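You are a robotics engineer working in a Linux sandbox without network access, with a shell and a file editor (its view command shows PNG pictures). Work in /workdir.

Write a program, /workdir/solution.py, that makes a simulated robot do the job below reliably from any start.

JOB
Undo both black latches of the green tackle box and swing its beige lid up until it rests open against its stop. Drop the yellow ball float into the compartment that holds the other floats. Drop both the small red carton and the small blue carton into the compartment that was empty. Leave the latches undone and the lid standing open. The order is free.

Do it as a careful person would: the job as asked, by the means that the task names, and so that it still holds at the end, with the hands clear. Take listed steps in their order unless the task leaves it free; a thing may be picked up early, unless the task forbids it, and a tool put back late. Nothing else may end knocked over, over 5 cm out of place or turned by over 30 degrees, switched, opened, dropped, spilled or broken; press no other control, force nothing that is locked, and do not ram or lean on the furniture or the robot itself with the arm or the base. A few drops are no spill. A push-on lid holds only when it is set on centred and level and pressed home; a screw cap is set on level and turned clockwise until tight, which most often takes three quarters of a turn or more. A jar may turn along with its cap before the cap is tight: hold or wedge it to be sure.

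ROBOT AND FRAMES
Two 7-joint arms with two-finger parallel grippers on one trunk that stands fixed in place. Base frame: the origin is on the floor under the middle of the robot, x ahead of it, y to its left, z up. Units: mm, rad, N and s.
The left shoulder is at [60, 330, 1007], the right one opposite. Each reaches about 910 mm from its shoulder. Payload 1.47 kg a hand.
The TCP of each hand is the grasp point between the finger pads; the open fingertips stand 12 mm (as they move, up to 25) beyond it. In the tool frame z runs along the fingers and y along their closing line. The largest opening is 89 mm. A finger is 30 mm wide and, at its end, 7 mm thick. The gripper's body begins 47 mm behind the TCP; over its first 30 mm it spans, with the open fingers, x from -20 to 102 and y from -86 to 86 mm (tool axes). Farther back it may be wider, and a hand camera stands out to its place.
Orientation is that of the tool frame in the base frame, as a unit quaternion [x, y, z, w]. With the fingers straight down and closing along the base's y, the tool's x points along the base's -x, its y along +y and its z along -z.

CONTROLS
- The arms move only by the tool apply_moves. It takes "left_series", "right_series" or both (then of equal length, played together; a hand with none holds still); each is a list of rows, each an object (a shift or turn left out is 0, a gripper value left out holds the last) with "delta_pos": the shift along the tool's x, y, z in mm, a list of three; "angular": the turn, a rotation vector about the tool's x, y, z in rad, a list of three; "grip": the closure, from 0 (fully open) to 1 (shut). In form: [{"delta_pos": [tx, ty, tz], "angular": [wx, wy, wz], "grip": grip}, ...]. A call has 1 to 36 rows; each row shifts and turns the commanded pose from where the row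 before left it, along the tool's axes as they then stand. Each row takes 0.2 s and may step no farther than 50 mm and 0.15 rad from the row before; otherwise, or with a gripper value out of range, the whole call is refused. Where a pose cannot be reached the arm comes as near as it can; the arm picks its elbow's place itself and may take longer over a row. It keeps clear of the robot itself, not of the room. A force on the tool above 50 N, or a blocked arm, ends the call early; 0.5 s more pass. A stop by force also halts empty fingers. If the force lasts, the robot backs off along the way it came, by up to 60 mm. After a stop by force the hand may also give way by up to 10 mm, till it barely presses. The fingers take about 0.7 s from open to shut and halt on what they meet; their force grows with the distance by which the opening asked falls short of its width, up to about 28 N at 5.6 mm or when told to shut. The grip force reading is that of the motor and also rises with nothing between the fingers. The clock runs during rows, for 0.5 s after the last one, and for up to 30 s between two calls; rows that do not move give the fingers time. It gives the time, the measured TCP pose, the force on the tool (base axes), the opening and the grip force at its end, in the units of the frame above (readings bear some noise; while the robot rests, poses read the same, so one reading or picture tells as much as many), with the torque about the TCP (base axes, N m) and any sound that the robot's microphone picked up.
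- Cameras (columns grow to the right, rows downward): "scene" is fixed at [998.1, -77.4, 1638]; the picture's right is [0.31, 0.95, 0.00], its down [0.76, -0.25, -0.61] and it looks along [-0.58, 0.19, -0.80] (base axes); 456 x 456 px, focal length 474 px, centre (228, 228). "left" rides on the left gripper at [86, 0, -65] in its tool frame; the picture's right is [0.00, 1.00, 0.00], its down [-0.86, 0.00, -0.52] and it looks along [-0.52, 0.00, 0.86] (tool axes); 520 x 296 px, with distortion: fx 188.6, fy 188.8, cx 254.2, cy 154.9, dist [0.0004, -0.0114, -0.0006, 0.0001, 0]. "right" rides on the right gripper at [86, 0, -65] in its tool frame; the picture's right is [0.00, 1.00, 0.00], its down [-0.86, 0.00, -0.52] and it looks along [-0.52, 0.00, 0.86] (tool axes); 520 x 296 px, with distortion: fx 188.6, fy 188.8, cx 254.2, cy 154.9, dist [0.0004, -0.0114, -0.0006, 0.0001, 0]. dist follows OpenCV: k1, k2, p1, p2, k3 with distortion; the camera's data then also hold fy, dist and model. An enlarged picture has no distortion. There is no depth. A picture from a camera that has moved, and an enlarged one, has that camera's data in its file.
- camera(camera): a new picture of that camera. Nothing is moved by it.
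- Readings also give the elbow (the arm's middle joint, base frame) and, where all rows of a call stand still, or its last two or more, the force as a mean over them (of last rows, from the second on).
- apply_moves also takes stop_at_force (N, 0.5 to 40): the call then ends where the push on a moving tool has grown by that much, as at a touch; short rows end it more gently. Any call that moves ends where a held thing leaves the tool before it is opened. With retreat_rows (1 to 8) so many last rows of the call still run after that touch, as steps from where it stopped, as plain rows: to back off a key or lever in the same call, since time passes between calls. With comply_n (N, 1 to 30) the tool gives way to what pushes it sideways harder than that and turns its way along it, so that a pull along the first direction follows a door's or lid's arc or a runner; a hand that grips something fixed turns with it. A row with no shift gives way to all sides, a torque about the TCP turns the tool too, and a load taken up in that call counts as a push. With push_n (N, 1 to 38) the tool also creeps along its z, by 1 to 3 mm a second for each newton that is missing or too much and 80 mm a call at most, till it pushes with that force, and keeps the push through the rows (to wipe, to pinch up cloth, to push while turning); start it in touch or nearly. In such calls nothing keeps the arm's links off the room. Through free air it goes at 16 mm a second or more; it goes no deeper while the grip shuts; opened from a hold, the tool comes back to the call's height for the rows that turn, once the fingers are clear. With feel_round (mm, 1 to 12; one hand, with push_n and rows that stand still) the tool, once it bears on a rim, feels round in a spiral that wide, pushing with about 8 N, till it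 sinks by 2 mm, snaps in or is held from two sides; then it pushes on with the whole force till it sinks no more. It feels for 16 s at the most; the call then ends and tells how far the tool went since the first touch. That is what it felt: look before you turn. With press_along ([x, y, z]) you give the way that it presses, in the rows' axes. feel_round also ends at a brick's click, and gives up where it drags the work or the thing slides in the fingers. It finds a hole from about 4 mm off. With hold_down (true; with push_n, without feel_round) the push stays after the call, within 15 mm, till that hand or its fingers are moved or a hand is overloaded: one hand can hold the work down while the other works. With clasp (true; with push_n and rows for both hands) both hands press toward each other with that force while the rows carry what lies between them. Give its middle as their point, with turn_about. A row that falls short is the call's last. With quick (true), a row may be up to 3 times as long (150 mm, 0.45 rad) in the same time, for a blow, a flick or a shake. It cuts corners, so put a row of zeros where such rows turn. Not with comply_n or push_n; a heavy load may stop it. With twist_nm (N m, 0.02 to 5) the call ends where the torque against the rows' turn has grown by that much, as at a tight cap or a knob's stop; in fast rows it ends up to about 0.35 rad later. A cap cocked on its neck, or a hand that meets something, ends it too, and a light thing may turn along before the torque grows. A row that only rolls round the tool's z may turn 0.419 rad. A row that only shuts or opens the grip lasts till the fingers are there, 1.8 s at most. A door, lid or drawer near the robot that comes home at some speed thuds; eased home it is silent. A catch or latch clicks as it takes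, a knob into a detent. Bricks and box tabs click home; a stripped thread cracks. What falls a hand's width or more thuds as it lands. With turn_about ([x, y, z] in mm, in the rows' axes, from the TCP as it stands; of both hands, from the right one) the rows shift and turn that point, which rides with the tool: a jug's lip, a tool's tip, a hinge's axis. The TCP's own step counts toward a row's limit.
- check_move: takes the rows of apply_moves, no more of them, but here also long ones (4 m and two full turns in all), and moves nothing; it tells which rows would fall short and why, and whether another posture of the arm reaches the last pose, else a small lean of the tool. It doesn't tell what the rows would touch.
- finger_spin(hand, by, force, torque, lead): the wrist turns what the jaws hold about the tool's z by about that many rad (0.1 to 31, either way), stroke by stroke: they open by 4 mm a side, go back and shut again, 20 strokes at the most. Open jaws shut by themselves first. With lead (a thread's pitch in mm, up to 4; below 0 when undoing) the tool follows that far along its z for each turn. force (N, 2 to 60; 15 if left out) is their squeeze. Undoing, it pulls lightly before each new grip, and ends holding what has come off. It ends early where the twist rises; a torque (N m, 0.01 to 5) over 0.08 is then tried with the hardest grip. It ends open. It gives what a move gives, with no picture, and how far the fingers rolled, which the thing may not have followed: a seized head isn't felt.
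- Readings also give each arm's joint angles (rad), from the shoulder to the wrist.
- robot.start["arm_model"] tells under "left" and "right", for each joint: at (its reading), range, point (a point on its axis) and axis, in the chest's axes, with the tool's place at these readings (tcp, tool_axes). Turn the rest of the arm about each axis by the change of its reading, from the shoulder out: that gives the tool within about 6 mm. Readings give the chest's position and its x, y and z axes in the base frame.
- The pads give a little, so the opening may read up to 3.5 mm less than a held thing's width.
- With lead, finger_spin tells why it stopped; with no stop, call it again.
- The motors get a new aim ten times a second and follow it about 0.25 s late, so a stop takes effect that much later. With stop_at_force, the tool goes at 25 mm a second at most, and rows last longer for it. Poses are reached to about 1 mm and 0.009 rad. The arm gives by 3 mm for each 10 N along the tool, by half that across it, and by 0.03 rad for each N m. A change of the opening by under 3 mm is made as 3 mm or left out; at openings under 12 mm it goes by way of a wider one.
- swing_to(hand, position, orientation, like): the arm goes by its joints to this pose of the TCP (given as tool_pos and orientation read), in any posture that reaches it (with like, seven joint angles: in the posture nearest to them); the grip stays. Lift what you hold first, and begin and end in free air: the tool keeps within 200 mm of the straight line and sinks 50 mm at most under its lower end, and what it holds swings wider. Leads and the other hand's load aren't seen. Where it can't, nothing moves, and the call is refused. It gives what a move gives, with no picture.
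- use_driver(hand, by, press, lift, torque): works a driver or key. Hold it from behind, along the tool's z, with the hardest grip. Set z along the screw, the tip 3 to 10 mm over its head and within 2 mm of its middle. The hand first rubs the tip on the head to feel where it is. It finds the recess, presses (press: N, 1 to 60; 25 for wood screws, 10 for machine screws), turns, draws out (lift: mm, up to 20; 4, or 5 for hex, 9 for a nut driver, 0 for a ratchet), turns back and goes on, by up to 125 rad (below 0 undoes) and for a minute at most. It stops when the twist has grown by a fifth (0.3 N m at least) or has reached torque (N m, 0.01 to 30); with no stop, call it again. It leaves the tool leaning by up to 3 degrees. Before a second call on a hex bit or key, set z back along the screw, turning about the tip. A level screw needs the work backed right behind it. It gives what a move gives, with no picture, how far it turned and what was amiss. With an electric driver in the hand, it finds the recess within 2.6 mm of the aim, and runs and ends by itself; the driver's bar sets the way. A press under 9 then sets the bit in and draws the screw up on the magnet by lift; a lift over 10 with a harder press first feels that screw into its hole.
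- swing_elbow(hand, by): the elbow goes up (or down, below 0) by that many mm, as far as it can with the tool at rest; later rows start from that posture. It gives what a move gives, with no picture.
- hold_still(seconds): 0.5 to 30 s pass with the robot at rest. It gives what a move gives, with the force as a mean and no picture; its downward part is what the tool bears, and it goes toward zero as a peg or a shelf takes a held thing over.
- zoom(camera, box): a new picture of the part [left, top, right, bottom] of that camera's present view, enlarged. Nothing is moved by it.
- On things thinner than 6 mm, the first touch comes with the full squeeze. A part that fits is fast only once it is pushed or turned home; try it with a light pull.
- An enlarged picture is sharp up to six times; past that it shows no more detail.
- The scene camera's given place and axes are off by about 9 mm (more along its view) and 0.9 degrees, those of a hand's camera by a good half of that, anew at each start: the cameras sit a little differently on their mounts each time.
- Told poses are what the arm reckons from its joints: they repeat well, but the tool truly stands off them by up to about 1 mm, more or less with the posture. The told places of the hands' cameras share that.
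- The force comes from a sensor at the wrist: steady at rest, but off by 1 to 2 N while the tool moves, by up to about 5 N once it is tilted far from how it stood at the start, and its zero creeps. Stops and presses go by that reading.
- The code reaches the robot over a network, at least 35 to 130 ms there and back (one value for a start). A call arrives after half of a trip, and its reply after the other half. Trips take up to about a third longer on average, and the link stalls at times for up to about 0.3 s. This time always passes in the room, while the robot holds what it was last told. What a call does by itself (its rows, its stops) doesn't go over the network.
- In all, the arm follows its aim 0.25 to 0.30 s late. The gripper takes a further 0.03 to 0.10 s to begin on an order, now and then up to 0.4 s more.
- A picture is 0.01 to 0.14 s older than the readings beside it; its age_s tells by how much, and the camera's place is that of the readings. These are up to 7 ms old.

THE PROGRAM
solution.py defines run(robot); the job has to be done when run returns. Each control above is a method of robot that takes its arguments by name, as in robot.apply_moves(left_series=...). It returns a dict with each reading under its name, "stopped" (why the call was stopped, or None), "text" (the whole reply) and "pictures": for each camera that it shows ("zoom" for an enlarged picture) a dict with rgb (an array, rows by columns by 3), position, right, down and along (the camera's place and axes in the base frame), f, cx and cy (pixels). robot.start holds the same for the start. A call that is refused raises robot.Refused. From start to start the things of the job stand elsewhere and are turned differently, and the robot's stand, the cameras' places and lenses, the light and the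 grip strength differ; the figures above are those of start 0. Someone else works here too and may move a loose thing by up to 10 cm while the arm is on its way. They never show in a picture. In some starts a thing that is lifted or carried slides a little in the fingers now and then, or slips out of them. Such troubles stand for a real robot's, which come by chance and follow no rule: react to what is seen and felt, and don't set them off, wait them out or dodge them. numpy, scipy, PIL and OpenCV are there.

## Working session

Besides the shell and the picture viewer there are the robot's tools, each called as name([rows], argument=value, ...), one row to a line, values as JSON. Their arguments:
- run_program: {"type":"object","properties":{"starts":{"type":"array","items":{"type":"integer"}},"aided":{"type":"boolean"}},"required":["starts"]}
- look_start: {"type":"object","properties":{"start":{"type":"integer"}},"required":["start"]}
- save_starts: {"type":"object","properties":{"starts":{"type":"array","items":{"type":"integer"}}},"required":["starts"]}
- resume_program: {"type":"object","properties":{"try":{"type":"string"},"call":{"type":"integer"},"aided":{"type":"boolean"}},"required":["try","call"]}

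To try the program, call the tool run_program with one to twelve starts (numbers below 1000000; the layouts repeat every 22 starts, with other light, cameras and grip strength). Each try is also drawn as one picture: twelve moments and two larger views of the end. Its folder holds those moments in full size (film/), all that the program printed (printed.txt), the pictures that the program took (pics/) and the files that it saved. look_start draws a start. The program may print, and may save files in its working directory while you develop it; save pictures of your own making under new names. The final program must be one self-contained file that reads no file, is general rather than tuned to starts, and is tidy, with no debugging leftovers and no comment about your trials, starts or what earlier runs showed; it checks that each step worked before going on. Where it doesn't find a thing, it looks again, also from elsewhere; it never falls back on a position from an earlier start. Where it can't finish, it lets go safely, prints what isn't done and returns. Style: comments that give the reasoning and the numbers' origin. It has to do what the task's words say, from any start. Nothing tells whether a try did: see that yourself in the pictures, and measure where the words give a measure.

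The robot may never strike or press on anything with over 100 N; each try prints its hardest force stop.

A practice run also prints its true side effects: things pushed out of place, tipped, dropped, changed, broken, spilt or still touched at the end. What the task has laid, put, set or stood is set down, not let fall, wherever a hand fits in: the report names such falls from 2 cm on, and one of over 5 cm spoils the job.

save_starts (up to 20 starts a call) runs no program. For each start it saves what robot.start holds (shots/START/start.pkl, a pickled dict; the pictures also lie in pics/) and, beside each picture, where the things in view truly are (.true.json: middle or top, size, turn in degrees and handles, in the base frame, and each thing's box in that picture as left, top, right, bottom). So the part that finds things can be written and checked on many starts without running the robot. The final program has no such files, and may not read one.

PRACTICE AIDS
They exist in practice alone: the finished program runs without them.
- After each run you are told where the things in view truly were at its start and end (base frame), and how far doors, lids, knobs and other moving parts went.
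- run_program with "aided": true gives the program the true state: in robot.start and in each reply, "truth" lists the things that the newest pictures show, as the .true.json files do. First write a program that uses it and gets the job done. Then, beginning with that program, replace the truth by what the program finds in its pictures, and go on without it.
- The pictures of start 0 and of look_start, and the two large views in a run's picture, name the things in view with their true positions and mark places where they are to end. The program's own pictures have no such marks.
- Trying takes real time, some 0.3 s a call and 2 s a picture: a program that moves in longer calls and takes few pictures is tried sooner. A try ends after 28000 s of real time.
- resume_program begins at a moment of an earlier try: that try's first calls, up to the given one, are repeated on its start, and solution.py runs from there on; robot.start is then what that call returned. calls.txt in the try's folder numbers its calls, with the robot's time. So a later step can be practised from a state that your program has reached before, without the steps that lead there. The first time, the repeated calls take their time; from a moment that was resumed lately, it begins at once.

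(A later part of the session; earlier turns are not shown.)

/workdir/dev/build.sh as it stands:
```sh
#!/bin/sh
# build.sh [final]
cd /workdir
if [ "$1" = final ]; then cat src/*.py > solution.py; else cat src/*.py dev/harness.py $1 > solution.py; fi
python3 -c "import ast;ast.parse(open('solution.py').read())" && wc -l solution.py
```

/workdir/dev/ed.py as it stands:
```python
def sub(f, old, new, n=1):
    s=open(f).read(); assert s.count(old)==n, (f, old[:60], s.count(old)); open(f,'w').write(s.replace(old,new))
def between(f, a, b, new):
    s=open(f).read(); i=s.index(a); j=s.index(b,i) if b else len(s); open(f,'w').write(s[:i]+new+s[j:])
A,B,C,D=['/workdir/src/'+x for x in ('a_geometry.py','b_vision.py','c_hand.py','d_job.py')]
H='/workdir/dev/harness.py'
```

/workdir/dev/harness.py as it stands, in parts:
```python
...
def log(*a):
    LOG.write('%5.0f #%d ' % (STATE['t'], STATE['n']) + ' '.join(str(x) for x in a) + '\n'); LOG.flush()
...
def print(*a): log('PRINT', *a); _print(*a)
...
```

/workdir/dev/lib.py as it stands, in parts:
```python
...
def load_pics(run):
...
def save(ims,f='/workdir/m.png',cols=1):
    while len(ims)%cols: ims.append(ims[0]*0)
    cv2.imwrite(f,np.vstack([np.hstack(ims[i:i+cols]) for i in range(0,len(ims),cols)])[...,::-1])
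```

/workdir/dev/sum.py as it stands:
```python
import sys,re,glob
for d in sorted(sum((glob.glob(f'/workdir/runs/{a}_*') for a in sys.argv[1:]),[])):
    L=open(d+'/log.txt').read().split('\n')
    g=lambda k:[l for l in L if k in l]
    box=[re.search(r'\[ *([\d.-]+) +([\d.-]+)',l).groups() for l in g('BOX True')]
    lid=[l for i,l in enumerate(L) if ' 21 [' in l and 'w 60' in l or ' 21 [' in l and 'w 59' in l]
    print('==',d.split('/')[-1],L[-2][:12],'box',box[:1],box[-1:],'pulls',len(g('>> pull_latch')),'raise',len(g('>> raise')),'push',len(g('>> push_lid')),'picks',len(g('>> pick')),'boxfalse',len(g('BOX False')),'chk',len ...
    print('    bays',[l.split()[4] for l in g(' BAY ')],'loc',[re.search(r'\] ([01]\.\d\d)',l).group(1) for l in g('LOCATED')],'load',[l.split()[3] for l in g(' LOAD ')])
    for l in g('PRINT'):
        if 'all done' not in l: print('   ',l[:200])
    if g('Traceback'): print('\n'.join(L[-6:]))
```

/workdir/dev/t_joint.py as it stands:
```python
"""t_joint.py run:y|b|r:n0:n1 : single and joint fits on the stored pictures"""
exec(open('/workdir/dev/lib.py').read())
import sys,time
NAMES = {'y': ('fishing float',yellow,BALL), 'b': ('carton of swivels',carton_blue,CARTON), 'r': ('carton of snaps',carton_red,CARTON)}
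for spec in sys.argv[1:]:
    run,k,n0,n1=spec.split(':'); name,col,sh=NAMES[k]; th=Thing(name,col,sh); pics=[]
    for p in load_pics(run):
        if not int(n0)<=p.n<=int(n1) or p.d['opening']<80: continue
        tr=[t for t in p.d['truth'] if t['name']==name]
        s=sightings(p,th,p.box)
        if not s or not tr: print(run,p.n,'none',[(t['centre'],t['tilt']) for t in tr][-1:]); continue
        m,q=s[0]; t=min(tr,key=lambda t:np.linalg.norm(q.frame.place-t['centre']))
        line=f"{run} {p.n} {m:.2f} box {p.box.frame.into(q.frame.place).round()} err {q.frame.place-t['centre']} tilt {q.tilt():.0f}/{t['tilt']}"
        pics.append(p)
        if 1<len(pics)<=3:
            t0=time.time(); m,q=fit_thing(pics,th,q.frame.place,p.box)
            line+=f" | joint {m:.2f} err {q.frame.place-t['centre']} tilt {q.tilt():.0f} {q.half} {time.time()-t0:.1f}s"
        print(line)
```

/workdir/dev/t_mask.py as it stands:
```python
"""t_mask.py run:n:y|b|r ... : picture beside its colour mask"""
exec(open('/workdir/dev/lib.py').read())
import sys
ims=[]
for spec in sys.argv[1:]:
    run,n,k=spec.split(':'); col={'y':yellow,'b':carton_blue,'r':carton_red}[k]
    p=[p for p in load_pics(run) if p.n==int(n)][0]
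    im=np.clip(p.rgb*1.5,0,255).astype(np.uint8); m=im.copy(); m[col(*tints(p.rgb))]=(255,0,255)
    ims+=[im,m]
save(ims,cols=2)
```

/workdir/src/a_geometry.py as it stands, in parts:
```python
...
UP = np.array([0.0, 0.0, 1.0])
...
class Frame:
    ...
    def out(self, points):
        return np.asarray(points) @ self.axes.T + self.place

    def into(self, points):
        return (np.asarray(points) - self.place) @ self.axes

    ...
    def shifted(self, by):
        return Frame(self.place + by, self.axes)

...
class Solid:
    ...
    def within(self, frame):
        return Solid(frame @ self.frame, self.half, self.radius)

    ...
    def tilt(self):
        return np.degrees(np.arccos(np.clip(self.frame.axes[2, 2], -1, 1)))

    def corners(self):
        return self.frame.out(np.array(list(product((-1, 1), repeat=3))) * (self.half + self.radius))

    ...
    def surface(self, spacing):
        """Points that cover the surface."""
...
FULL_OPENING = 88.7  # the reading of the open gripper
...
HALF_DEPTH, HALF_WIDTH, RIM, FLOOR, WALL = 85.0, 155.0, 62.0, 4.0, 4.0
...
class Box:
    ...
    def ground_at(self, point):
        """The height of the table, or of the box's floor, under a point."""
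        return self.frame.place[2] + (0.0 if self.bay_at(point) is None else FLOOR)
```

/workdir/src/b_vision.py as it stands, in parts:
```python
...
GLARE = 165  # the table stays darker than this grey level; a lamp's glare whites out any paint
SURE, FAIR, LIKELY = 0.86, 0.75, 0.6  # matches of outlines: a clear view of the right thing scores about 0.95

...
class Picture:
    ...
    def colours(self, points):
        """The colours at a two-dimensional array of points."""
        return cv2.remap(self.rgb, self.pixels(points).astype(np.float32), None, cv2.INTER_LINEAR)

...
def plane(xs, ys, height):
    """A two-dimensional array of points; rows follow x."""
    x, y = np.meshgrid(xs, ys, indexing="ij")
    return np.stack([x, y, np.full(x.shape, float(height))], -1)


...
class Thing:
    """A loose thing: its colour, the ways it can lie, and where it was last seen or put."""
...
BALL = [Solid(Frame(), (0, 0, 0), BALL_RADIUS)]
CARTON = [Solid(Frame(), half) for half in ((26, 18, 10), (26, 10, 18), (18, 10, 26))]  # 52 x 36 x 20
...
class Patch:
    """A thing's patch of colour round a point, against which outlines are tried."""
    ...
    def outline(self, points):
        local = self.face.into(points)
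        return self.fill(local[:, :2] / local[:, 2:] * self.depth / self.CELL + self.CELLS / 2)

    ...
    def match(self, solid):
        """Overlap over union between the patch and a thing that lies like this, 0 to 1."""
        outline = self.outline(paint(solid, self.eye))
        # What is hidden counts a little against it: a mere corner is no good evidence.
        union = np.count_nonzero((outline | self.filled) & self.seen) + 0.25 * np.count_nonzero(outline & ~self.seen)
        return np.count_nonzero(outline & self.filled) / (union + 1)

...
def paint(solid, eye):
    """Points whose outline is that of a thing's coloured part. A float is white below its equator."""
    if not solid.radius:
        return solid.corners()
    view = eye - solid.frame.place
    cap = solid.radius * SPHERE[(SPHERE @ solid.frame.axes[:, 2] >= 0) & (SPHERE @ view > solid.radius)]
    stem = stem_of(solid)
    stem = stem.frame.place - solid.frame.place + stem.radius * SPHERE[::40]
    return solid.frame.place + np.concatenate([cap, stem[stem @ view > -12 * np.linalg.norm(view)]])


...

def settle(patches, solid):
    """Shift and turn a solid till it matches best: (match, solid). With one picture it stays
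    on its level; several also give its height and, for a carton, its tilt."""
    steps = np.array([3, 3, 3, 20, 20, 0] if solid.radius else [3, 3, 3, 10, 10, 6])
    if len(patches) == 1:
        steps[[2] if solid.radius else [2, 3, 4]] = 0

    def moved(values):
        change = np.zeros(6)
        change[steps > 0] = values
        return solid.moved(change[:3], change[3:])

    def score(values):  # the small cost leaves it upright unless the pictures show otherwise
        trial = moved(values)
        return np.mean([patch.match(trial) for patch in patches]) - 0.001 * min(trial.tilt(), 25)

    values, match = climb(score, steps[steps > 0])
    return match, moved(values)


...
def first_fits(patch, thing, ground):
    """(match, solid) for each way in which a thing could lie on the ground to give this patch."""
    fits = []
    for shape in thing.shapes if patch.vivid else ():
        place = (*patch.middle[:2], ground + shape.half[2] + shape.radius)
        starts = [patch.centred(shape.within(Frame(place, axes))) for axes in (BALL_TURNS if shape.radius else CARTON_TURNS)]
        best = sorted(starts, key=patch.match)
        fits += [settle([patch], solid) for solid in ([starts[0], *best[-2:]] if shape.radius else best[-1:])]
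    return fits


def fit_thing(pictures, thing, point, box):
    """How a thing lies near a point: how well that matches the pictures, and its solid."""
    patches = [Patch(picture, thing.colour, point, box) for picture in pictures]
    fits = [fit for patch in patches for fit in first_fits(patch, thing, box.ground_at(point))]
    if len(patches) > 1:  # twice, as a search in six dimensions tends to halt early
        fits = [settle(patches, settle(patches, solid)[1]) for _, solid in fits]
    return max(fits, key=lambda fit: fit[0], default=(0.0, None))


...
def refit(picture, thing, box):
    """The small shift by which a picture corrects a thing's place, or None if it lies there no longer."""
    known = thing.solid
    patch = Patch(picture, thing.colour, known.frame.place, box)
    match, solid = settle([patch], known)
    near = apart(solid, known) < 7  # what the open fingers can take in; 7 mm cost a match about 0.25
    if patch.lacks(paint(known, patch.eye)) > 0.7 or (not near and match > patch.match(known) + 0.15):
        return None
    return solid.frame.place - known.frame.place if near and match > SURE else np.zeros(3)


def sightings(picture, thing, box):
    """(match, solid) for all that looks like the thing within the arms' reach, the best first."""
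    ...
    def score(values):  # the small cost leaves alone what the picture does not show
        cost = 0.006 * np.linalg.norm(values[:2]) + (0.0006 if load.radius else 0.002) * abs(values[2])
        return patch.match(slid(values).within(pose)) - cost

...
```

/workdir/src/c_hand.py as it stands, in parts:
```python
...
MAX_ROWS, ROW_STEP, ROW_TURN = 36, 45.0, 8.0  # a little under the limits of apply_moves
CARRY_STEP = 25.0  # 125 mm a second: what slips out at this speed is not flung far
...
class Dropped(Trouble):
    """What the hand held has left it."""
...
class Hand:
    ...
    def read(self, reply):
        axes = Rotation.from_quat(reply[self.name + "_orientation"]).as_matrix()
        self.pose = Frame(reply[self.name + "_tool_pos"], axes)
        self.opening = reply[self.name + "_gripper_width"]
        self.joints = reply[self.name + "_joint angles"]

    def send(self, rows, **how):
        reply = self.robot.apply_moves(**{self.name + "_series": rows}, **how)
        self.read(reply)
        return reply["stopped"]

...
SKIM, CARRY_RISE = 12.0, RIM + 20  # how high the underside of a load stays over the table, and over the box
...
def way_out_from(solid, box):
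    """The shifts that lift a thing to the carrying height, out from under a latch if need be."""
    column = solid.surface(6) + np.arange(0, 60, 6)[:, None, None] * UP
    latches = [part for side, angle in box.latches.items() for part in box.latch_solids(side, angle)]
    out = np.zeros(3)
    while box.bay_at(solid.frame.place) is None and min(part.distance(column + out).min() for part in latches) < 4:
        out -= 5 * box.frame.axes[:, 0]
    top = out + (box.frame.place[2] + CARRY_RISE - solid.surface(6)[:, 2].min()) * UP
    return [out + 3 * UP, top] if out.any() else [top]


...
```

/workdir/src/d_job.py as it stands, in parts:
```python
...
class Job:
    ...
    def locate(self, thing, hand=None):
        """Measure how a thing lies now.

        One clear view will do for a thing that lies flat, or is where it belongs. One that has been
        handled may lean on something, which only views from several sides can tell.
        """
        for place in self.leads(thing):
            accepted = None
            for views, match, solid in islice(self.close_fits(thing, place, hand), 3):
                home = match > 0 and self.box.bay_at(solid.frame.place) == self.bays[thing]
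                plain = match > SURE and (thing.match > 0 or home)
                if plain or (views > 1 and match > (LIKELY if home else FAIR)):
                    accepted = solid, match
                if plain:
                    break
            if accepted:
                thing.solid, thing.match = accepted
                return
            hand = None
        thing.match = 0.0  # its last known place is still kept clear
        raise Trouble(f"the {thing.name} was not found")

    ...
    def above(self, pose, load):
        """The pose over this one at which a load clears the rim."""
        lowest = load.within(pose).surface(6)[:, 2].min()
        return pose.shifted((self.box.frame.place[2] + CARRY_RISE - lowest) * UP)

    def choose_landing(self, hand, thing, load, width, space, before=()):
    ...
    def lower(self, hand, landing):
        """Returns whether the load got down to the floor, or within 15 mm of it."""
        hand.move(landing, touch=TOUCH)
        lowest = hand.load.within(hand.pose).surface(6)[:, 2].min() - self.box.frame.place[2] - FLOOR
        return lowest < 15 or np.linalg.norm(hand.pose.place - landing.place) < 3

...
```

```bash
cd /workdir && python3 dev/t_joint.py 028_start4:y:128:168 028_start4:r:227:240 028_start18:y:116:156 028_start18:r:201:244 031_start49:y:139:230 031_start55:b:175:222 2>&1 | cut -c1-190
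```

```text
<string>:607: RuntimeWarning: Mean of empty slice.
numpy/_core/_methods.py:136: RuntimeWarning: invalid value encountered in divide
  ret = um.true_divide(
028_start4 134 0.71 box [ -28. -332.   15.] err [-1.34 -2.51  0.75] tilt 131/105
028_start4 140 none [([713.0, 90.0, 782.0], 0)]
028_start4 146 none [([713.0, 90.0, 782.0], 0)]
028_start4 149 0.76 box [ -31. -328.   15.] err [-4.38  1.66  0.75] tilt 117/105 | joint 0.71 err [-3.69  1.7   2.24] tilt 120 [0. 0. 0.] 0.9s
028_start4 152 0.76 box [ -32. -329.   15.] err [-4.87  1.05  0.75] tilt 147/105 | joint 0.63 err [-3.73  2.14  1.62] tilt 121 [0. 0. 0.] 1.7s
028_start4 158 none [([663.0, 101.0, 782.0], 0)]
028_start4 161 none [([641.0, -234.0, 774.0], 105)]
028_start4 168 0.65 box [ -31. -328.   15.] err [-3.83  2.05  0.75] tilt 146/105
028_start4 233 0.87 box [  1. 176.  18.] err [-1.19  0.7  -0.25] tilt 0/90
028_start4 236 0.89 box [ -6. 174.  26.] err [-8.34 -1.37  7.75] tilt 0/90 | joint 0.90 err [-3.52  0.06  3.87] tilt 7 [26. 10. 18.] 0.7s
028_start18 122 0.89 box [ -58. -122.   19.] err [1.05 0.81 0.19] tilt 120/105
028_start18 125 none [([707.0, -9.0, 782.0], 0)]
028_start18 131 none [([707.0, -9.0, 782.0], 0)]
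028_start18 137 0.77 box [ -71. -120.   19.] err [-11.7    3.21   0.19] tilt 90/105 | joint 0.78 err [0.43 0.71 2.41] tilt 100 [0. 0. 0.] 1.1s
028_start18 140 0.70 box [ -68. -129.   19.] err [-8.23 -5.7   0.19] tilt 135/105 | joint 0.70 err [ 0.14 -0.01  2.72] tilt 99 [0. 0. 0.] 1.9s
028_start18 143 none [([595.0, -123.0, 778.0], 105)]
028_start18 149 0.62 box [ -80. -103.   19.] err [-20.58  20.79   0.19] tilt 127/105
028_start18 152 none [([595.0, -123.0, 778.0], 105)]
028_start18 207 0.61 box [34. -0. 22.] err [-2.82  0.35 -2.81] tilt 0/130
028_start18 213 none [([694.0, -2.0, 784.0], 130)]
028_start18 219 0.77 box [33.  8. 30.] err [-3.94  8.74  5.19] tilt 0/130 | joint 0.69 err [-2.46 -0.08  2.34] tilt 21 [26. 10. 18.] 0.7s
028_start18 225 0.62 box [ 50. -25.  14.] err [ 12.23 -24.35 -10.81] tilt 0/130 | joint 0.46 err [ 1.52 -1.95 11.03] tilt 4 [26. 18. 10.] 1.3s
028_start18 231 0.61 box [38.  0. 22.] err [ 0.38  0.4  -2.81] tilt 0/130
028_start18 234 none [([694.0, -2.0, 784.0], 130)]
028_start18 240 none [([694.0, -2.0, 784.0], 130)]
031_start49 145 0.88 box [  34. -174.   15.] err [3.95 1.58 1.64] tilt 140/124
031_start49 148 0.94 box [  32. -173.   15.] err [1.88 2.42 1.64] tilt 124/124 | joint 0.89 err [0.55 2.1  5.  ] tilt 131 [0. 0. 0.] 0.9s
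031_start49 151 0.70 box [  29. -171.   15.] err [-0.41  4.07  1.64] tilt 147/124 | joint 0.76 err [-0.29  2.11  6.3 ] tilt 140 [0. 0. 0.] 1.8s
031_start49 157 none [([716.0, 94.0, 782.0], 0)]
031_start49 163 0.92 box [  33. -174.   15.] err [3.14 2.15 1.64] tilt 149/124
031_start49 166 0.92 box [  30. -173.   15.] err [0.18 2.41 1.64] tilt 122/124
031_start49 186 0.90 box [  30. -173.   15.] err [0.82 2.94 1.64] tilt 141/124
031_start49 189 0.89 box [  31. -173.   15.] err [2.28 2.12 1.64] tilt 134/124
031_start49 192 0.74 box [  28. -172.   15.] err [-0.42  3.87  1.64] tilt 150/124
031_start49 195 0.92 box [  32. -173.   15.] err [2.93 2.43 1.64] tilt 148/124
031_start49 198 0.94 box [  30. -173.   15.] err [0.75 2.71 1.64] tilt 126/124
031_start49 201 0.87 box [  32. -174.   15.] err [2.88 2.11 1.64] tilt 136/124
031_start49 204 0.71 box [  11. -179.   15.] err [-16.96  -4.38   1.64] tilt 150/124
031_start49 210 none [([716.0, 94.0, 782.0], 0)]
031_start49 216 0.92 box [  30. -172.   15.] err [1.11 3.77 1.64] tilt 139/124
031_start49 219 0.93 box [  29. -173.   15.] err [0.29 2.2  1.64] tilt 129/124
031_start49 222 0.84 box [  32. -173.   15.] err [3.53 2.47 1.64] tilt 139/124
031_start49 225 0.74 box [  29. -171.   15.] err [-0.22  4.85  1.64] tilt 136/124
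031_start49 228 0.94 box [  31. -174.   15.] err [2.53 1.99 1.64] tilt 125/124
031_start55 182 0.96 box [  44. -114.   14.] err [0.94 0.56 1.6 ] tilt 0/0
031_start55 188 0.89 box [  48. -118.   14.] err [ 4.59 -3.37  1.6 ] tilt 0/0 | joint 0.94 err [-3.09  0.13 10.82] tilt 9 [26. 18. 10.] 0.7s
031_start55 194 0.95 box [  43. -114.   14.] err [-0.43  0.64  1.6 ] tilt 0/0 | joint 0.93 err [-4.04  0.16 11.37] tilt 2 [26. 18. 10.] 1.1s
031_start55 197 0.89 box [  47. -109.   14.] err [3.   5.56 1.6 ] tilt 0/0
031_start55 200 0.96 box [  44. -114.   14.] err [0.49 0.24 1.6 ] tilt 0/0
031_start55 203 0.74 box [  45. -108.   14.] err [1.62 6.5  1.6 ] tilt 0/0
031_start55 206 0.95 box [  45. -114.   14.] err [1.56 0.39 1.6 ] tilt 0/0
031_start55 212 none [([707.0, -65.0, 774.0], 0)]
031_start55 215 none [([707.0, -65.0, 774.0], 0)]
031_start55 222 0.94 box [  44. -114.   14.] err [0.55 0.07 1.6 ] tilt 0/0
```

```bash
cd /workdir && cat > dev/t_patch.py <<'E'
"""t_patch.py run:y|b|r:n,n,n : patch views with filled (magenta edge) and model (cyan edge)"""
exec(open('/workdir/dev/lib.py').read())
import sys
NAMES = {'y': ('fishing float',yellow,BALL), 'b': ('carton of swivels',carton_blue,CARTON), 'r': ('carton of snaps',carton_red,CARTON)}
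ims=[]
for spec in sys.argv[1:]:
    run,k,ns=spec.split(':'); name,col,sh=NAMES[k]; th=Thing(name,col,sh); ns=[int(n) for n in ns.split(',')]
    P=[p for p in load_pics(run) if p.n in ns]
    q=[s for p in P for s in sightings(p,th,p.box)][0][1]
    m,q=fit_thing(P,th,q.frame.place,P[0].box)
    t=min([t for p in P for t in p.d['truth'] if t['name']==name],key=lambda t:np.linalg.norm(q.frame.place-t['centre']))
    print(run,m,q.frame.place-t['centre'],q.tilt(),t['tilt'],t['yaw'],t.get('size'))
    for p in P:
        pa=Patch(p,col,q.frame.place,p.box); st=(np.arange(200)-100)*.6
        im=np.clip(p.colours(pa.face.out(plane(st,st,pa.depth)))*1.4,0,255).astype(np.uint8)[40:160,40:160]
        im=cv2.resize(im,None,fx=2.6,fy=2.6)
        for mk,c in ((pa.filled,(255,0,255)),(pa.outline(paint(q,pa.eye)),(0,255,255))):
            cs=cv2.findContours(cv2.resize(mk[40:160,40:160].astype(np.uint8),None,fx=2.6,fy=2.6),cv2.RETR_LIST,cv2.CHAIN_APPROX_NONE)[0]
            cv2.drawContours(im,cs,-1,c,1)
        ims.append(im)
save(ims,cols=3)
E
python3 dev/t_patch.py 028_start4:y:134,149,152 028_start18:y:122,137,140 031_start49:y:145,148,151 2>&1 | grep -v -i warn
```

```text
028_start4 0.6270076355000211 [-3.94  1.92  1.42] 118.10297662232158 105 111.0 [32.0, 30.0, 37.0]
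028_start18 0.7034846547314577 [ 0.57 -0.15  2.3 ] 99.76528743805595 105 146.0 [32.0, 30.0, 37.0]
031_start49 0.7742459885618556 [-0.93  2.36  7.73] 138.68329686220625 124 -142.0 [32.0, 30.0, 37.0]
```

View /workdir/m.png

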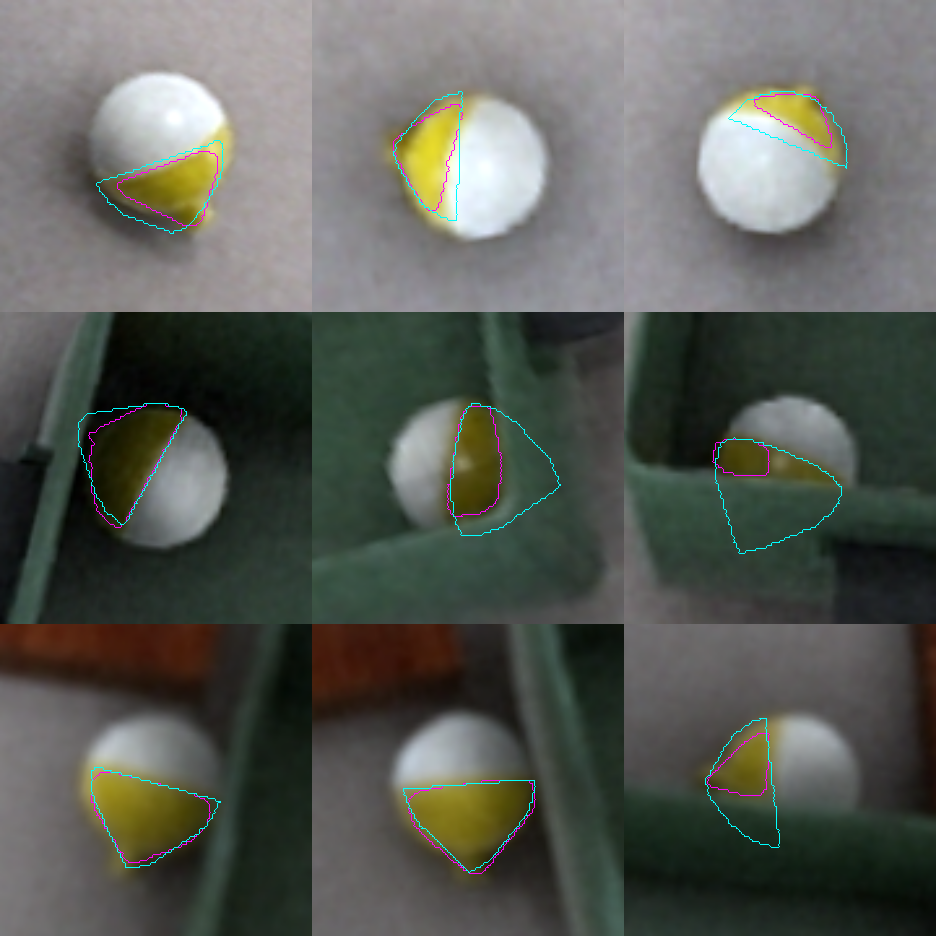

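```bash
cd /workdir && python3 - <<'E'
exec(open('/workdir/dev/ed.py').read())
sub(A, '''    def corners(self):
''', '''    def bottom(self):
        return self.frame.place[2] - np.abs(self.frame.axes[2]) @ self.half - self.radius

    def corners(self):
''')
sub(B, "SURE, FAIR, LIKELY = 0.86, 0.75, 0.6  # matches of outlines: a clear view of the right thing scores about 0.95",
       "SURE, LIKELY = 0.86, 0.55  # outlines match by about 0.95 in a clear view, by 0.7 if a float shows a sliver")
sub(B, '''    return solid.frame.place + np.concatenate([cap, stem[stem @ view > -12 * np.linalg.norm(view)]])
''', '''    points = np.concatenate([cap, stem[stem @ view > -12 * np.linalg.norm(view)]])
    return solid.frame.place + (points if len(points) else np.zeros((1, 3)))
''')
sub(B, '''def settle(patches, solid):''', '''def settle(patches, solid, ground):''')
sub(B, '''    def score(values):  # the small cost leaves it upright unless the pictures show otherwise
        trial = moved(values)
        return np.mean([patch.match(trial) for patch in patches]) - 0.001 * min(trial.tilt(), 25)
''', '''    def score(values):  # the small costs leave it upright on the ground unless the pictures show otherwise
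        trial = moved(values)
        cost = 0.001 * min(trial.tilt(), 25) + 0.005 * min(abs(trial.bottom() - ground), 12)
        return np.mean([patch.match(trial) for patch in patches]) - cost
''')
sub(B, "fits += [settle([patch], solid) for", "fits += [settle([patch], solid, ground) for")
sub(B, '''    fits = [fit for patch in patches for fit in first_fits(patch, thing, box.ground_at(point))]
    if len(patches) > 1:  # twice, as a search in six dimensions tends to halt early
        fits = [settle(patches, settle(patches, solid)[1]) for _, solid in fits]
''', '''    ground = box.ground_at(point)
    fits = [fit for patch in patches for fit in first_fits(patch, thing, ground)]
    for _ in range(2 if len(patches) > 1 else 0):  # twice, as a search in six dimensions tends to halt early
        fits = [settle(patches, solid, ground) for _, solid in fits]
''')
sub(B, "match, solid = settle([patch], known)", "match, solid = settle([patch], known, known.bottom())")
sub(C, "CARRY_RISE - solid.surface(6)[:, 2].min()) * UP", "CARRY_RISE - solid.bottom()) * UP")
sub(D, '''        lowest = load.within(pose).surface(6)[:, 2].min()
        return pose.shifted((self.box.frame.place[2] + CARRY_RISE - lowest) * UP)
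''', '''        return pose.shifted((self.box.frame.place[2] + CARRY_RISE - load.within(pose).bottom()) * UP)
''')
sub(D, '''        lowest = hand.load.within(hand.pose).surface(6)[:, 2].min() - self.box.frame.place[2] - FLOOR
        return lowest < 15 or''', '''        fall = hand.load.within(hand.pose).bottom() - self.box.frame.place[2] - FLOOR
        return fall < 15 or''')
sub(D, "(views > 1 and match > (LIKELY if home else FAIR))", "(views > 1 and match > LIKELY)")
E
python3 dev/t_joint.py 028_start4:y:128:152 028_start4:r:227:240 028_start18:y:116:140 028_start18:r:201:225 031_start49:y:139:151 031_start55:b:175:194 2>&1 | grep -v none | cut -c1-190; dev/build.sh dev/e_drop.py; cat > dev/e_drop.py <<'E'

# practice only: let go of things once at a random moment of the carry
_move = Hand.move; _carry = Job.carry_in; _lower = Job.lower; CUR = {}; DONE = set()
def carry_in(self, hand, thing, grasp):
    CUR.clear()
    if thing.name not in DONE:
        rng = np.random.default_rng(int(abs(self.robot.start['left_tool_pos'][0] * 10)) + len(thing.name))
        y0 = self.box.frame.into(hand.pose.place)[1]; y1 = self.bays[thing]
        CUR.update(name=thing.name, job=self, left=rng.uniform(0.05, 0.95) * (abs(y0 - y1) + 110))
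    try: return _carry(self, hand, thing, grasp)
    finally: CUR.clear()
Job.carry_in = carry_in
def move(self, *way, **kw):
    if self.load is not None and CUR and 'touch' not in kw:
        rows = self.rows(way, CARRY_STEP, ROW_TURN)
        for k, row in enumerate(rows):
            CUR['left'] -= np.linalg.norm(row['delta_pos'])
            if CUR['left'] < 0:
                DONE.add(CUR['name']); row['grip'] = 1 - (self.opening + 5) / FULL_OPENING
                self.send(rows[:k + 2][-36:]); self.aim = self.pose
                log('INJECTED', CUR['name'], CUR['job'].box.frame.into(self.pose.place))
                raise Dropped('injected')
    return _move(self, *way, **kw)
Hand.move = move
E
dev/build.sh
```

```text
028_start4 134 0.71 box [ -28. -332.   15.] err [-1.34 -2.51  0.75] tilt 131/105
028_start4 149 0.76 box [ -31. -328.   15.] err [-4.38  1.66  0.75] tilt 117/105 | joint 0.70 err [-3.88  2.15  0.95] tilt 118 [0. 0. 0.] 0.9s
028_start4 152 0.76 box [ -32. -329.   15.] err [-4.87  1.05  0.75] tilt 147/105 | joint 0.63 err [-3.91  2.17  0.75] tilt 113 [0. 0. 0.] 1.6s
028_start4 233 0.87 box [  1. 176.  18.] err [-1.19  0.7  -0.25] tilt 0/90
028_start4 236 0.89 box [ -6. 174.  26.] err [-8.34 -1.37  7.75] tilt 0/90 | joint 0.89 err [-3.08  0.45  2.56] tilt 7 [26. 10. 18.] 0.7s
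028_start18 122 0.89 box [ -58. -122.   19.] err [1.05 0.81 0.19] tilt 120/105
028_start18 137 0.77 box [ -71. -120.   19.] err [-11.7    3.21   0.19] tilt 90/105 | joint 0.76 err [0.55 0.51 0.96] tilt 97 [0. 0. 0.] 1.0s
028_start18 140 0.70 box [ -68. -129.   19.] err [-8.23 -5.7   0.19] tilt 135/105 | joint 0.69 err [ 0.57 -0.03  1.33] tilt 98 [0. 0. 0.] 1.9s
028_start18 207 0.61 box [34. -0. 22.] err [-2.82  0.35 -2.81] tilt 0/130
028_start18 213 0.57 box [47. -2. 14.] err [  9.19  -1.84 -10.81] tilt 0/130 | joint 0.63 err [-3.22 -0.02  4.45] tilt 36 [26. 10. 18.] 0.7s
028_start18 219 0.77 box [33.  8. 30.] err [-3.94  8.74  5.19] tilt 0/130 | joint 0.67 err [-3.84  0.05  5.72] tilt 40 [26. 10. 18.] 1.2s
028_start18 225 0.62 box [ 50. -25.  14.] err [ 12.23 -24.35 -10.81] tilt 0/130
031_start49 145 0.88 box [  34. -174.   15.] err [3.95 1.58 1.64] tilt 140/124
031_start49 148 0.94 box [  32. -173.   15.] err [1.88 2.42 1.64] tilt 124/124 | joint 0.88 err [2.52 2.   1.67] tilt 127 [0. 0. 0.] 1.0s
031_start49 151 0.70 box [  29. -171.   15.] err [-0.41  4.07  1.64] tilt 147/124 | joint 0.76 err [2.31 2.16 2.14] tilt 128 [0. 0. 0.] 1.7s
031_start55 182 0.96 box [  44. -114.   14.] err [0.94 0.56 1.6 ] tilt 0/0
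031_start55 188 0.89 box [  48. -118.   14.] err [ 4.59 -3.37  1.6 ] tilt 0/0 | joint 0.92 err [-4.67  0.12 13.25] tilt 17 [26. 10. 18.] 0.8s
031_start55 194 0.95 box [  43. -114.   14.] err [-0.43  0.64  1.6 ] tilt 0/0 | joint 0.91 err [-1.8   0.22  7.18] tilt 11 [26. 18. 10.] 1.1s
1704 solution.py
1685 solution.py
```

run_program(starts=[60,61,62,76,77,79], aided=true)

```text
start 60: the program ran to its end; ended at 327 s after 211 calls; force stops 0; side effects: none; picture: runs/032_start60/film.png
truly, at the start (base frame, mm): left tackle box latch middle [561.0, 95.0, 823.0], turned to -0.0 degrees (shut 0.0, open 80.0); right tackle box latch middle [561.0, -95.0, 823.0], turned to -0.0 degrees (shut 0.0, open 80.0); tackle box lid middle [649.0, 0.0, 827.0], turned to -0.0 degrees (shut 0.0, open 104.0); fishing float middle [673.0, -476.0, 778.0], turned 114.0 degrees; carton of swivels middle [561.0, -439.0, 770.0], turned 49.0 degrees; carton of snaps middle [660.0, 213.0, 770.0], turned -128.0 degrees
truly, at the end (base frame, mm): left tackle box latch middle [549.0, 97.0, 807.0], turned to 80.0 degrees (shut 0.0, open 80.0); right tackle box latch middle [547.0, -93.0, 807.0], turned to 80.0 degrees (shut 0.0, open 80.0); tackle box lid middle [769.0, 1.0, 906.0], turned to 104.0 degrees (shut 0.0, open 104.0); fishing float middle [657.0, -25.0, 782.0], turned 116.0 degrees; tackle box float compartment top [656.0, 0.0, 764.0], turned -90.0 degrees; carton of swivels middle [695.0, -112.0, 774.0], turned 90.0 degrees; tackle box flasher compartment top [656.0, -102.0, 764.0], turned -90.0 degrees; carton of snaps middle [633.0, -108.0, 774.0], turned -75.0 degrees; small lead sinker middle [595.0, 111.0, 770.0], turned -93.0 degrees
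truly, parts that move: left tackle box latch turns from 0 (shut) to 80 (open) degrees: -0 at the start, -0 to 80 on the way, 80 at the end; right tackle box latch turns from 0 (shut) to 80 (open) degrees: -0 at the start, -0 to 80 on the way, 80 at the end; tackle box lid turns from 0 (shut) to 104 (open) degrees: -0 at the start, -0 to 104 on the way, 104 at the end
all done

start 61: the program ran to its end; ended at 336 s after 224 calls; force stops 0; side effects: none; picture: runs/032_start61/film.png
truly, at the start (base frame, mm): left tackle box latch middle [561.0, 195.0, 823.0], turned to -0.0 degrees (shut 0.0, open 80.0); right tackle box latch middle [561.0, 5.0, 823.0], turned to -0.0 degrees (shut 0.0, open 80.0); tackle box lid middle [649.0, 100.0, 827.0], turned to -0.0 degrees (shut 0.0, open 104.0); fishing float middle [546.0, -150.0, 778.0], turned -3.0 degrees; carton of swivels middle [557.0, -438.0, 770.0], turned 99.0 degrees; carton of snaps middle [718.0, 297.0, 770.0], turned 14.0 degrees
truly, at the end (base frame, mm): left tackle box latch middle [546.0, 190.0, 807.0], turned to 80.0 degrees (shut 0.0, open 80.0); right tackle box latch middle [556.0, 0.0, 807.0], turned to 80.0 degrees (shut 0.0, open 80.0); tackle box lid middle [772.0, 107.0, 906.0], turned to 104.0 degrees (shut 0.0, open 104.0); fishing float middle [662.0, 71.0, 782.0], turned -6.0 degrees; tackle box float compartment top [659.0, 100.0, 764.0], turned -87.0 degrees; carton of swivels middle [706.0, -11.0, 774.0], turned 92.0 degrees; tackle box flasher compartment top [665.0, -2.0, 764.0], turned -87.0 degrees; carton of snaps middle [633.0, -9.0, 774.0], turned -26.0 degrees; small lead sinker middle [592.0, 207.0, 770.0], turned -89.0 degrees; small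 lead sinker middle [621.0, 200.0, 770.0], turned -96.0 degrees; medium lead sinker middle [653.0, 209.0, 772.0], turned -77.0 degrees
truly, parts that move: left tackle box latch turns from 0 (shut) to 80 (open) degrees: -0 at the start, -0 to 80 on the way, 80 at the end; right tackle box latch turns from 0 (shut) to 80 (open) degrees: -0 at the start, -0 to 80 on the way, 80 at the end; tackle box lid turns from 0 (shut) to 104 (open) degrees: -0 at the start, -0 to 104 on the way, 104 at the end
all done

start 62: the program ran to its end; ended at 330 s after 202 calls; force stops 0; side effects: none; picture: runs/032_start62/film.png
truly, at the start (base frame, mm): left tackle box latch middle [561.0, 95.0, 823.0], turned to -0.0 degrees (shut 0.0, open 80.0); right tackle box latch middle [561.0, -95.0, 823.0], turned to -0.0 degrees (shut 0.0, open 80.0); tackle box lid middle [649.0, 0.0, 827.0], turned to -0.0 degrees (shut 0.0, open 104.0); fishing float middle [552.0, -299.0, 778.0], turned 35.0 degrees; carton of swivels middle [539.0, -431.0, 770.0], turned 105.0 degrees; carton of snaps middle [718.0, 275.0, 770.0], turned 87.0 degrees
truly, at the end (base frame, mm): left tackle box latch middle [552.0, 88.0, 807.0], turned to 80.0 degrees (shut 0.0, open 80.0); right tackle box latch middle [556.0, -102.0, 807.0], turned to 80.0 degrees (shut 0.0, open 80.0); tackle box lid middle [775.0, -2.0, 906.0], turned to 104.0 degrees (shut 0.0, open 104.0); fishing float middle [617.0, 21.0, 782.0], turned 36.0 degrees; tackle box float compartment top [662.0, -5.0, 764.0], turned -89.0 degrees; carton of swivels middle [701.0, -115.0, 774.0], turned 91.0 degrees; tackle box flasher compartment top [664.0, -107.0, 764.0], turned -89.0 degrees; carton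 of snaps middle [642.0, -111.0, 774.0], turned 122.0 degrees
truly, parts that move: left tackle box latch turns from 0 (shut) to 80 (open) degrees: -0 at the start, -0 to 80 on the way, 80 at the end; right tackle box latch turns from 0 (shut) to 80 (open) degrees: -0 at the start, -0 to 80 on the way, 80 at the end; tackle box lid turns from 0 (shut) to 104 (open) degrees: -0 at the start, -0 to 104 on the way, 104 at the end
all done

start 76: the program ran to its end; ended at 320 s after 203 calls; force stops 0; side effects: none; picture: runs/032_start76/film.png
truly, at the start (base frame, mm): left tackle box latch middle [511.0, 95.0, 823.0], turned to -0.0 degrees (shut 0.0, open 80.0); right tackle box latch middle [511.0, -95.0, 823.0], turned to -0.0 degrees (shut 0.0, open 80.0); tackle box lid middle [599.0, 0.0, 827.0], turned to -0.0 degrees (shut 0.0, open 104.0); fishing float middle [557.0, -430.0, 778.0], turned 146.0 degrees; carton of swivels middle [467.0, -120.0, 770.0], turned -140.0 degrees; carton of snaps middle [536.0, 270.0, 770.0], turned 129.0 degrees
truly, at the end (base frame, mm): left tackle box latch middle [504.0, 87.0, 807.0], turned to 80.0 degrees (shut 0.0, open 80.0); right tackle box latch middle [512.0, -102.0, 807.0], turned to 80.0 degrees (shut 0.0, open 80.0); tackle box lid middle [729.0, 2.0, 906.0], turned to 104.0 degrees (shut 0.0, open 104.0); fishing float middle [622.0, -32.0, 782.0], turned 147.0 degrees; tackle box float compartment top [616.0, -4.0, 764.0], turned -87.0 degrees; carton of swivels middle [656.0, -114.0, 774.0], turned -87.0 degrees; tackle box flasher compartment top [621.0, -106.0, 764.0], turned -87.0 degrees; carton of snaps middle [594.0, -115.0, 774.0], turned 92.0 degrees; small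 lead sinker middle [549.0, 104.0, 770.0], turned -90.0 degrees; small lead sinker middle [579.0, 96.0, 770.0], turned -97.0 degrees
truly, parts that move: left tackle box latch turns from 0 (shut) to 80 (open) degrees: -0 at the start, -0 to 80 on the way, 80 at the end; right tackle box latch turns from 0 (shut) to 80 (open) degrees: -0 at the start, -0 to 80 on the way, 80 at the end; tackle box lid turns from 0 (shut) to 104 (open) degrees: -0 at the start, -0 to 104 on the way, 104 at the end
all done

start 77: the program ran to its end; ended at 331 s after 218 calls; force stops 0; side effects: none; picture: runs/032_start77/film.png
truly, at the start (base frame, mm): left tackle box latch middle [561.0, 145.0, 823.0], turned to -0.0 degrees (shut 0.0, open 80.0); right tackle box latch middle [561.0, -45.0, 823.0], turned to -0.0 degrees (shut 0.0, open 80.0); tackle box lid middle [649.0, 50.0, 827.0], turned to -0.0 degrees (shut 0.0, open 104.0); fishing float middle [583.0, -272.0, 778.0], turned -93.0 degrees; carton of swivels middle [502.0, -399.0, 770.0], turned -68.0 degrees; carton of snaps middle [501.0, 132.0, 770.0], turned 129.0 degrees
truly, at the end (base frame, mm): left tackle box latch middle [548.0, 137.0, 807.0], turned to 80.0 degrees (shut 0.0, open 80.0); right tackle box latch middle [555.0, -53.0, 807.0], turned to 80.0 degrees (shut 0.0, open 80.0); tackle box lid middle [772.0, 50.0, 906.0], turned to 104.0 degrees (shut 0.0, open 104.0); fishing float middle [664.0, 16.0, 782.0], turned -90.0 degrees; tackle box float compartment top [660.0, 45.0, 764.0], turned -88.0 degrees; carton of swivels middle [704.0, -70.0, 774.0], turned -90.0 degrees; tackle box flasher compartment top [663.0, -57.0, 764.0], turned -88.0 degrees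; carton of snaps middle [638.0, -38.0, 774.0], turned -179.0 degrees; small lead sinker middle [594.0, 153.0, 770.0], turned -90.0 degrees; small lead sinker middle [624.0, 145.0, 770.0], turned -97.0 degrees
truly, parts that move: left tackle box latch turns from 0 (shut) to 80 (open) degrees: -0 at the start, -0 to 80 on the way, 80 at the end; right tackle box latch turns from 0 (shut) to 80 (open) degrees: -0 at the start, -0 to 80 on the way, 80 at the end; tackle box lid turns from 0 (shut) to 104 (open) degrees: -0 at the start, -0 to 104 on the way, 104 at the end
all done

start 79: the program ran to its end; ended at 351 s after 225 calls; force stops 0; side effects: none; picture: runs/032_start79/film.png
truly, at the start (base frame, mm): left tackle box latch middle [561.0, 145.0, 823.0], turned to -0.0 degrees (shut 0.0, open 80.0); right tackle box latch middle [561.0, -45.0, 823.0], turned to -0.0 degrees (shut 0.0, open 80.0); tackle box lid middle [649.0, 50.0, 827.0], turned to -0.0 degrees (shut 0.0, open 104.0); fishing float middle [521.0, -52.0, 778.0], turned -91.0 degrees; carton of swivels middle [601.0, -440.0, 770.0], turned -136.0 degrees; carton of snaps middle [638.0, 326.0, 770.0], turned -24.0 degrees
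truly, at the end (base frame, mm): left tackle box latch middle [549.0, 139.0, 807.0], turned to 80.0 degrees (shut 0.0, open 80.0); right tackle box latch middle [555.0, -51.0, 807.0], turned to 80.0 degrees (shut 0.0, open 80.0); tackle box lid middle [773.0, 52.0, 906.0], turned to 104.0 degrees (shut 0.0, open 104.0); fishing float middle [723.0, 81.0, 780.0], turned -39.0 degrees; tackle box float compartment top [660.0, 47.0, 764.0], turned -88.0 degrees; carton of swivels middle [704.0, -60.0, 774.0], turned -87.0 degrees; tackle box flasher compartment top [664.0, -55.0, 764.0], turned -88.0 degrees; carton of snaps middle [642.0, -70.0, 774.0], turned -86.0 degrees; small lead sinker middle [594.0, 155.0, 770.0], turned -90.0 degrees; small lead sinker middle [624.0, 147.0, 770.0], turned -97.0 degrees
truly, parts that move: left tackle box latch turns from 0 (shut) to 80 (open) degrees: -0 at the start, -0 to 80 on the way, 80 at the end; right tackle box latch turns from 0 (shut) to 80 (open) degrees: -0 at the start, -0 to 80 on the way, 80 at the end; tackle box lid turns from 0 (shut) to 104 (open) degrees: -0 at the start, -0 to 104 on the way, 104 at the end
all done
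```

```bash
cd /workdir; python3 dev/sum.py 032 | cut -c1-200; grep -h -E "LOW|JOINT" runs/032_*/log.txt | cut -c1-130; grep -E "LOCATED yel|LANDING|LOAD|>> lower|release" runs/032_start79/log.txt | head -8 | cut -c1-150; dev/build.sh dev/e_drop.py
```

```text
== 032_start60   327 #211 P box [('649.8', '1.1')] [('658.', '1.7')] pulls 2 raise 1 push 1 picks 3 boxfalse 0 chk 0 moved 0 / 3 ['F [-0.4, 1.3, 3.2]']
    bays ['0.000', '0.348', '0.092'] loc ['0.97', '0.76', '0.91', '0.93', '0.94', '0.95'] load ['0.92', '0.94', '0.66', '0.78', '0.91', '0.89']
== 032_start61   336 #224 P box [('651.1', '99.7')] [('660.9', '100.2')] pulls 3 raise 1 push 1 picks 3 boxfalse 0 chk 0 moved 0 / 3 ['F [0.5, -0.7, 4.3]']
    bays ['0.000', '0.337', '0.102'] loc ['0.94', '0.75', '0.92', '0.92', '0.90', '0.92'] load ['0.89', '0.88', '0.91', '0.90', '0.91', '0.88']
== 032_start62   330 #202 P box [('650.4', '-1.6')] [('663.4', '-6.4')] pulls 2 raise 1 push 1 picks 3 boxfalse 0 chk 0 moved 0 / 3 ['F [1.2, 2.4, 5.5]']
    bays ['0.000', '0.323', '0.058'] loc ['0.96', '0.78', '0.94', '0.94', '0.95', '0.96'] load ['0.87', '0.91', '0.91', '0.81', '0.91', '0.91']
== 032_start76   320 #203 P box [('599.8', '-0.6')] [('619.3', '-3.7')] pulls 2 raise 1 push 1 picks 3 boxfalse 1 chk 0 moved 0 / 3 ['F [-0.9, 2.1, 5.2]']
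    bays ['0.000', '0.369', '0.078'] loc ['0.96', '0.74', '0.95', '0.93', '0.96', '0.92'] load ['0.90', '0.88', '0.76', '0.91', '0.91', '0.91']
== 032_start77   331 #218 P box [('651.1', '49.5')] [('663.5', '45.2')] pulls 3 raise 1 push 1 picks 3 boxfalse 0 chk 0 moved 0 / 3 ['F [0.2, -2.6, 3.2]']
    bays ['0.000', '0.335', '0.082'] loc ['0.97', '0.76', '0.89', '0.90', '0.93', '0.87'] load ['0.91', '0.88', '0.78', '0.79', '0.92', '0.89']
== 032_start79   351 #225 P box [('649.8', '48.6')] [('662.7', '48.7')] pulls 3 raise 1 push 1 picks 3 boxfalse 0 chk 0 moved 0 / 3 ['F [0.9, 0.9, 5.3]']
    bays ['0.000', '0.343', '0.131'] loc ['0.92', '0.80', '0.90', '0.95', '0.95', '0.88'] load ['0.86', '0.90', '0.56', '0.81', '0.90', '0.89']
  202 #123 LOW 3
  227 #140   JOINT 2 0.81 ([0.0, 0.0, 0.0], 12) err [-4.7 -0.9  8.7] yaw 0 tilt (12, 0)
  233 #143   JOINT 3 0.76 ([0.0, 0.0, 0.0], 7) err [-2.8  1.   3.7] yaw 0 tilt (7, 0)
  255 #156 LOW 3
  295 #186 LOW 3
  211 #133 LOW 3
  234 #150   JOINT 2 0.77 ([0.0, 0.0, 0.0], 12) err [-1.3  0.8  3.1] yaw 0 tilt (12, 0)
  240 #153   JOINT 3 0.75 ([0.0, 0.0, 0.0], 7) err [-1.   1.5  1.9] yaw 0 tilt (7, 0)
  259 #166 LOW 3
  304 #199 LOW 3
  193 #111 LOW 3
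  218 #128   JOINT 2 0.77 ([0.0, 0.0, 0.0], 17) err [-2.7 -0.7  3.9] yaw 0 tilt (17, 0)
  226 #131   JOINT 3 0.78 ([0.0, 0.0, 0.0], 13) err [ 0.3 -1.   0.4] yaw 0 tilt (13, 0)
  247 #144 LOW 3
  289 #174 LOW 3
  186 #114 LOW 3
  211 #131   JOINT 2 0.76 ([0.0, 0.0, 0.0], 12) err [-0.6  2.5  2.3] yaw 0 tilt (12, 0)
  218 #134   JOINT 3 0.74 ([0.0, 0.0, 0.0], 8) err [-1.8  1.7  4.4] yaw 0 tilt (8, 0)
  241 #146 LOW None
  281 #175 LOW 3
  211 #133 LOW 3
  235 #150   JOINT 2 0.79 ([0.0, 0.0, 0.0], 13) err [-2.   1.8  5.1] yaw 0 tilt (13, 0)
  242 #153   JOINT 3 0.76 ([0.0, 0.0, 0.0], 10) err [-1.9  2.3  3.5] yaw 0 tilt (10, 0)
  262 #166 LOW 3
  302 #195 LOW None
  218 #133 LOW 4
  249 #154   JOINT 2 0.84 ([0.0, 0.0, 0.0], 45) err [1.9 1.1 1. ] yaw 0 tilt (45, 69)
  254 #157   JOINT 3 0.80 ([0.0, 0.0, 0.0], 40) err [2.6 0.6 1.3] yaw 0 tilt (40, 69)
  275 #170 LOW 3
  319 #200 LOW 3
  201 #123 LOCATED yellow float [519.7 -52.2 774. ] 0.92 err [-1.3 -0.2 -1. ] yaw 0 tilt (14, 0) bay None
  201 #125 LANDING (array([  0., -28.,  29.]), array([ 10.2,  -9.1, -87.9]))
  224 #138 LOAD 0.86 [ 2.  0. -0.] apart 2.0 err [ 1.4 -1.4 -1.8] yaw 0 tilt (6, 1)
  224 #139 LANDING (array([44. , 28. , 41.5]), array([ 23.4,   7.5, -88.3]))
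  235 #145 LOAD 0.90 [ 0.9  0.  -2.3] apart 2.4 err [2.7 2.1 1.4] yaw 0 tilt (24, 26)
  235 #145 >> lower
  238 #146 >> release
  254 #157 LOCATED yellow float [725.6  81.6 778.3] 0.80 err [2.6 0.6 1.3] yaw 0 tilt (40, 69) bay 0.0
1709 solution.py
```

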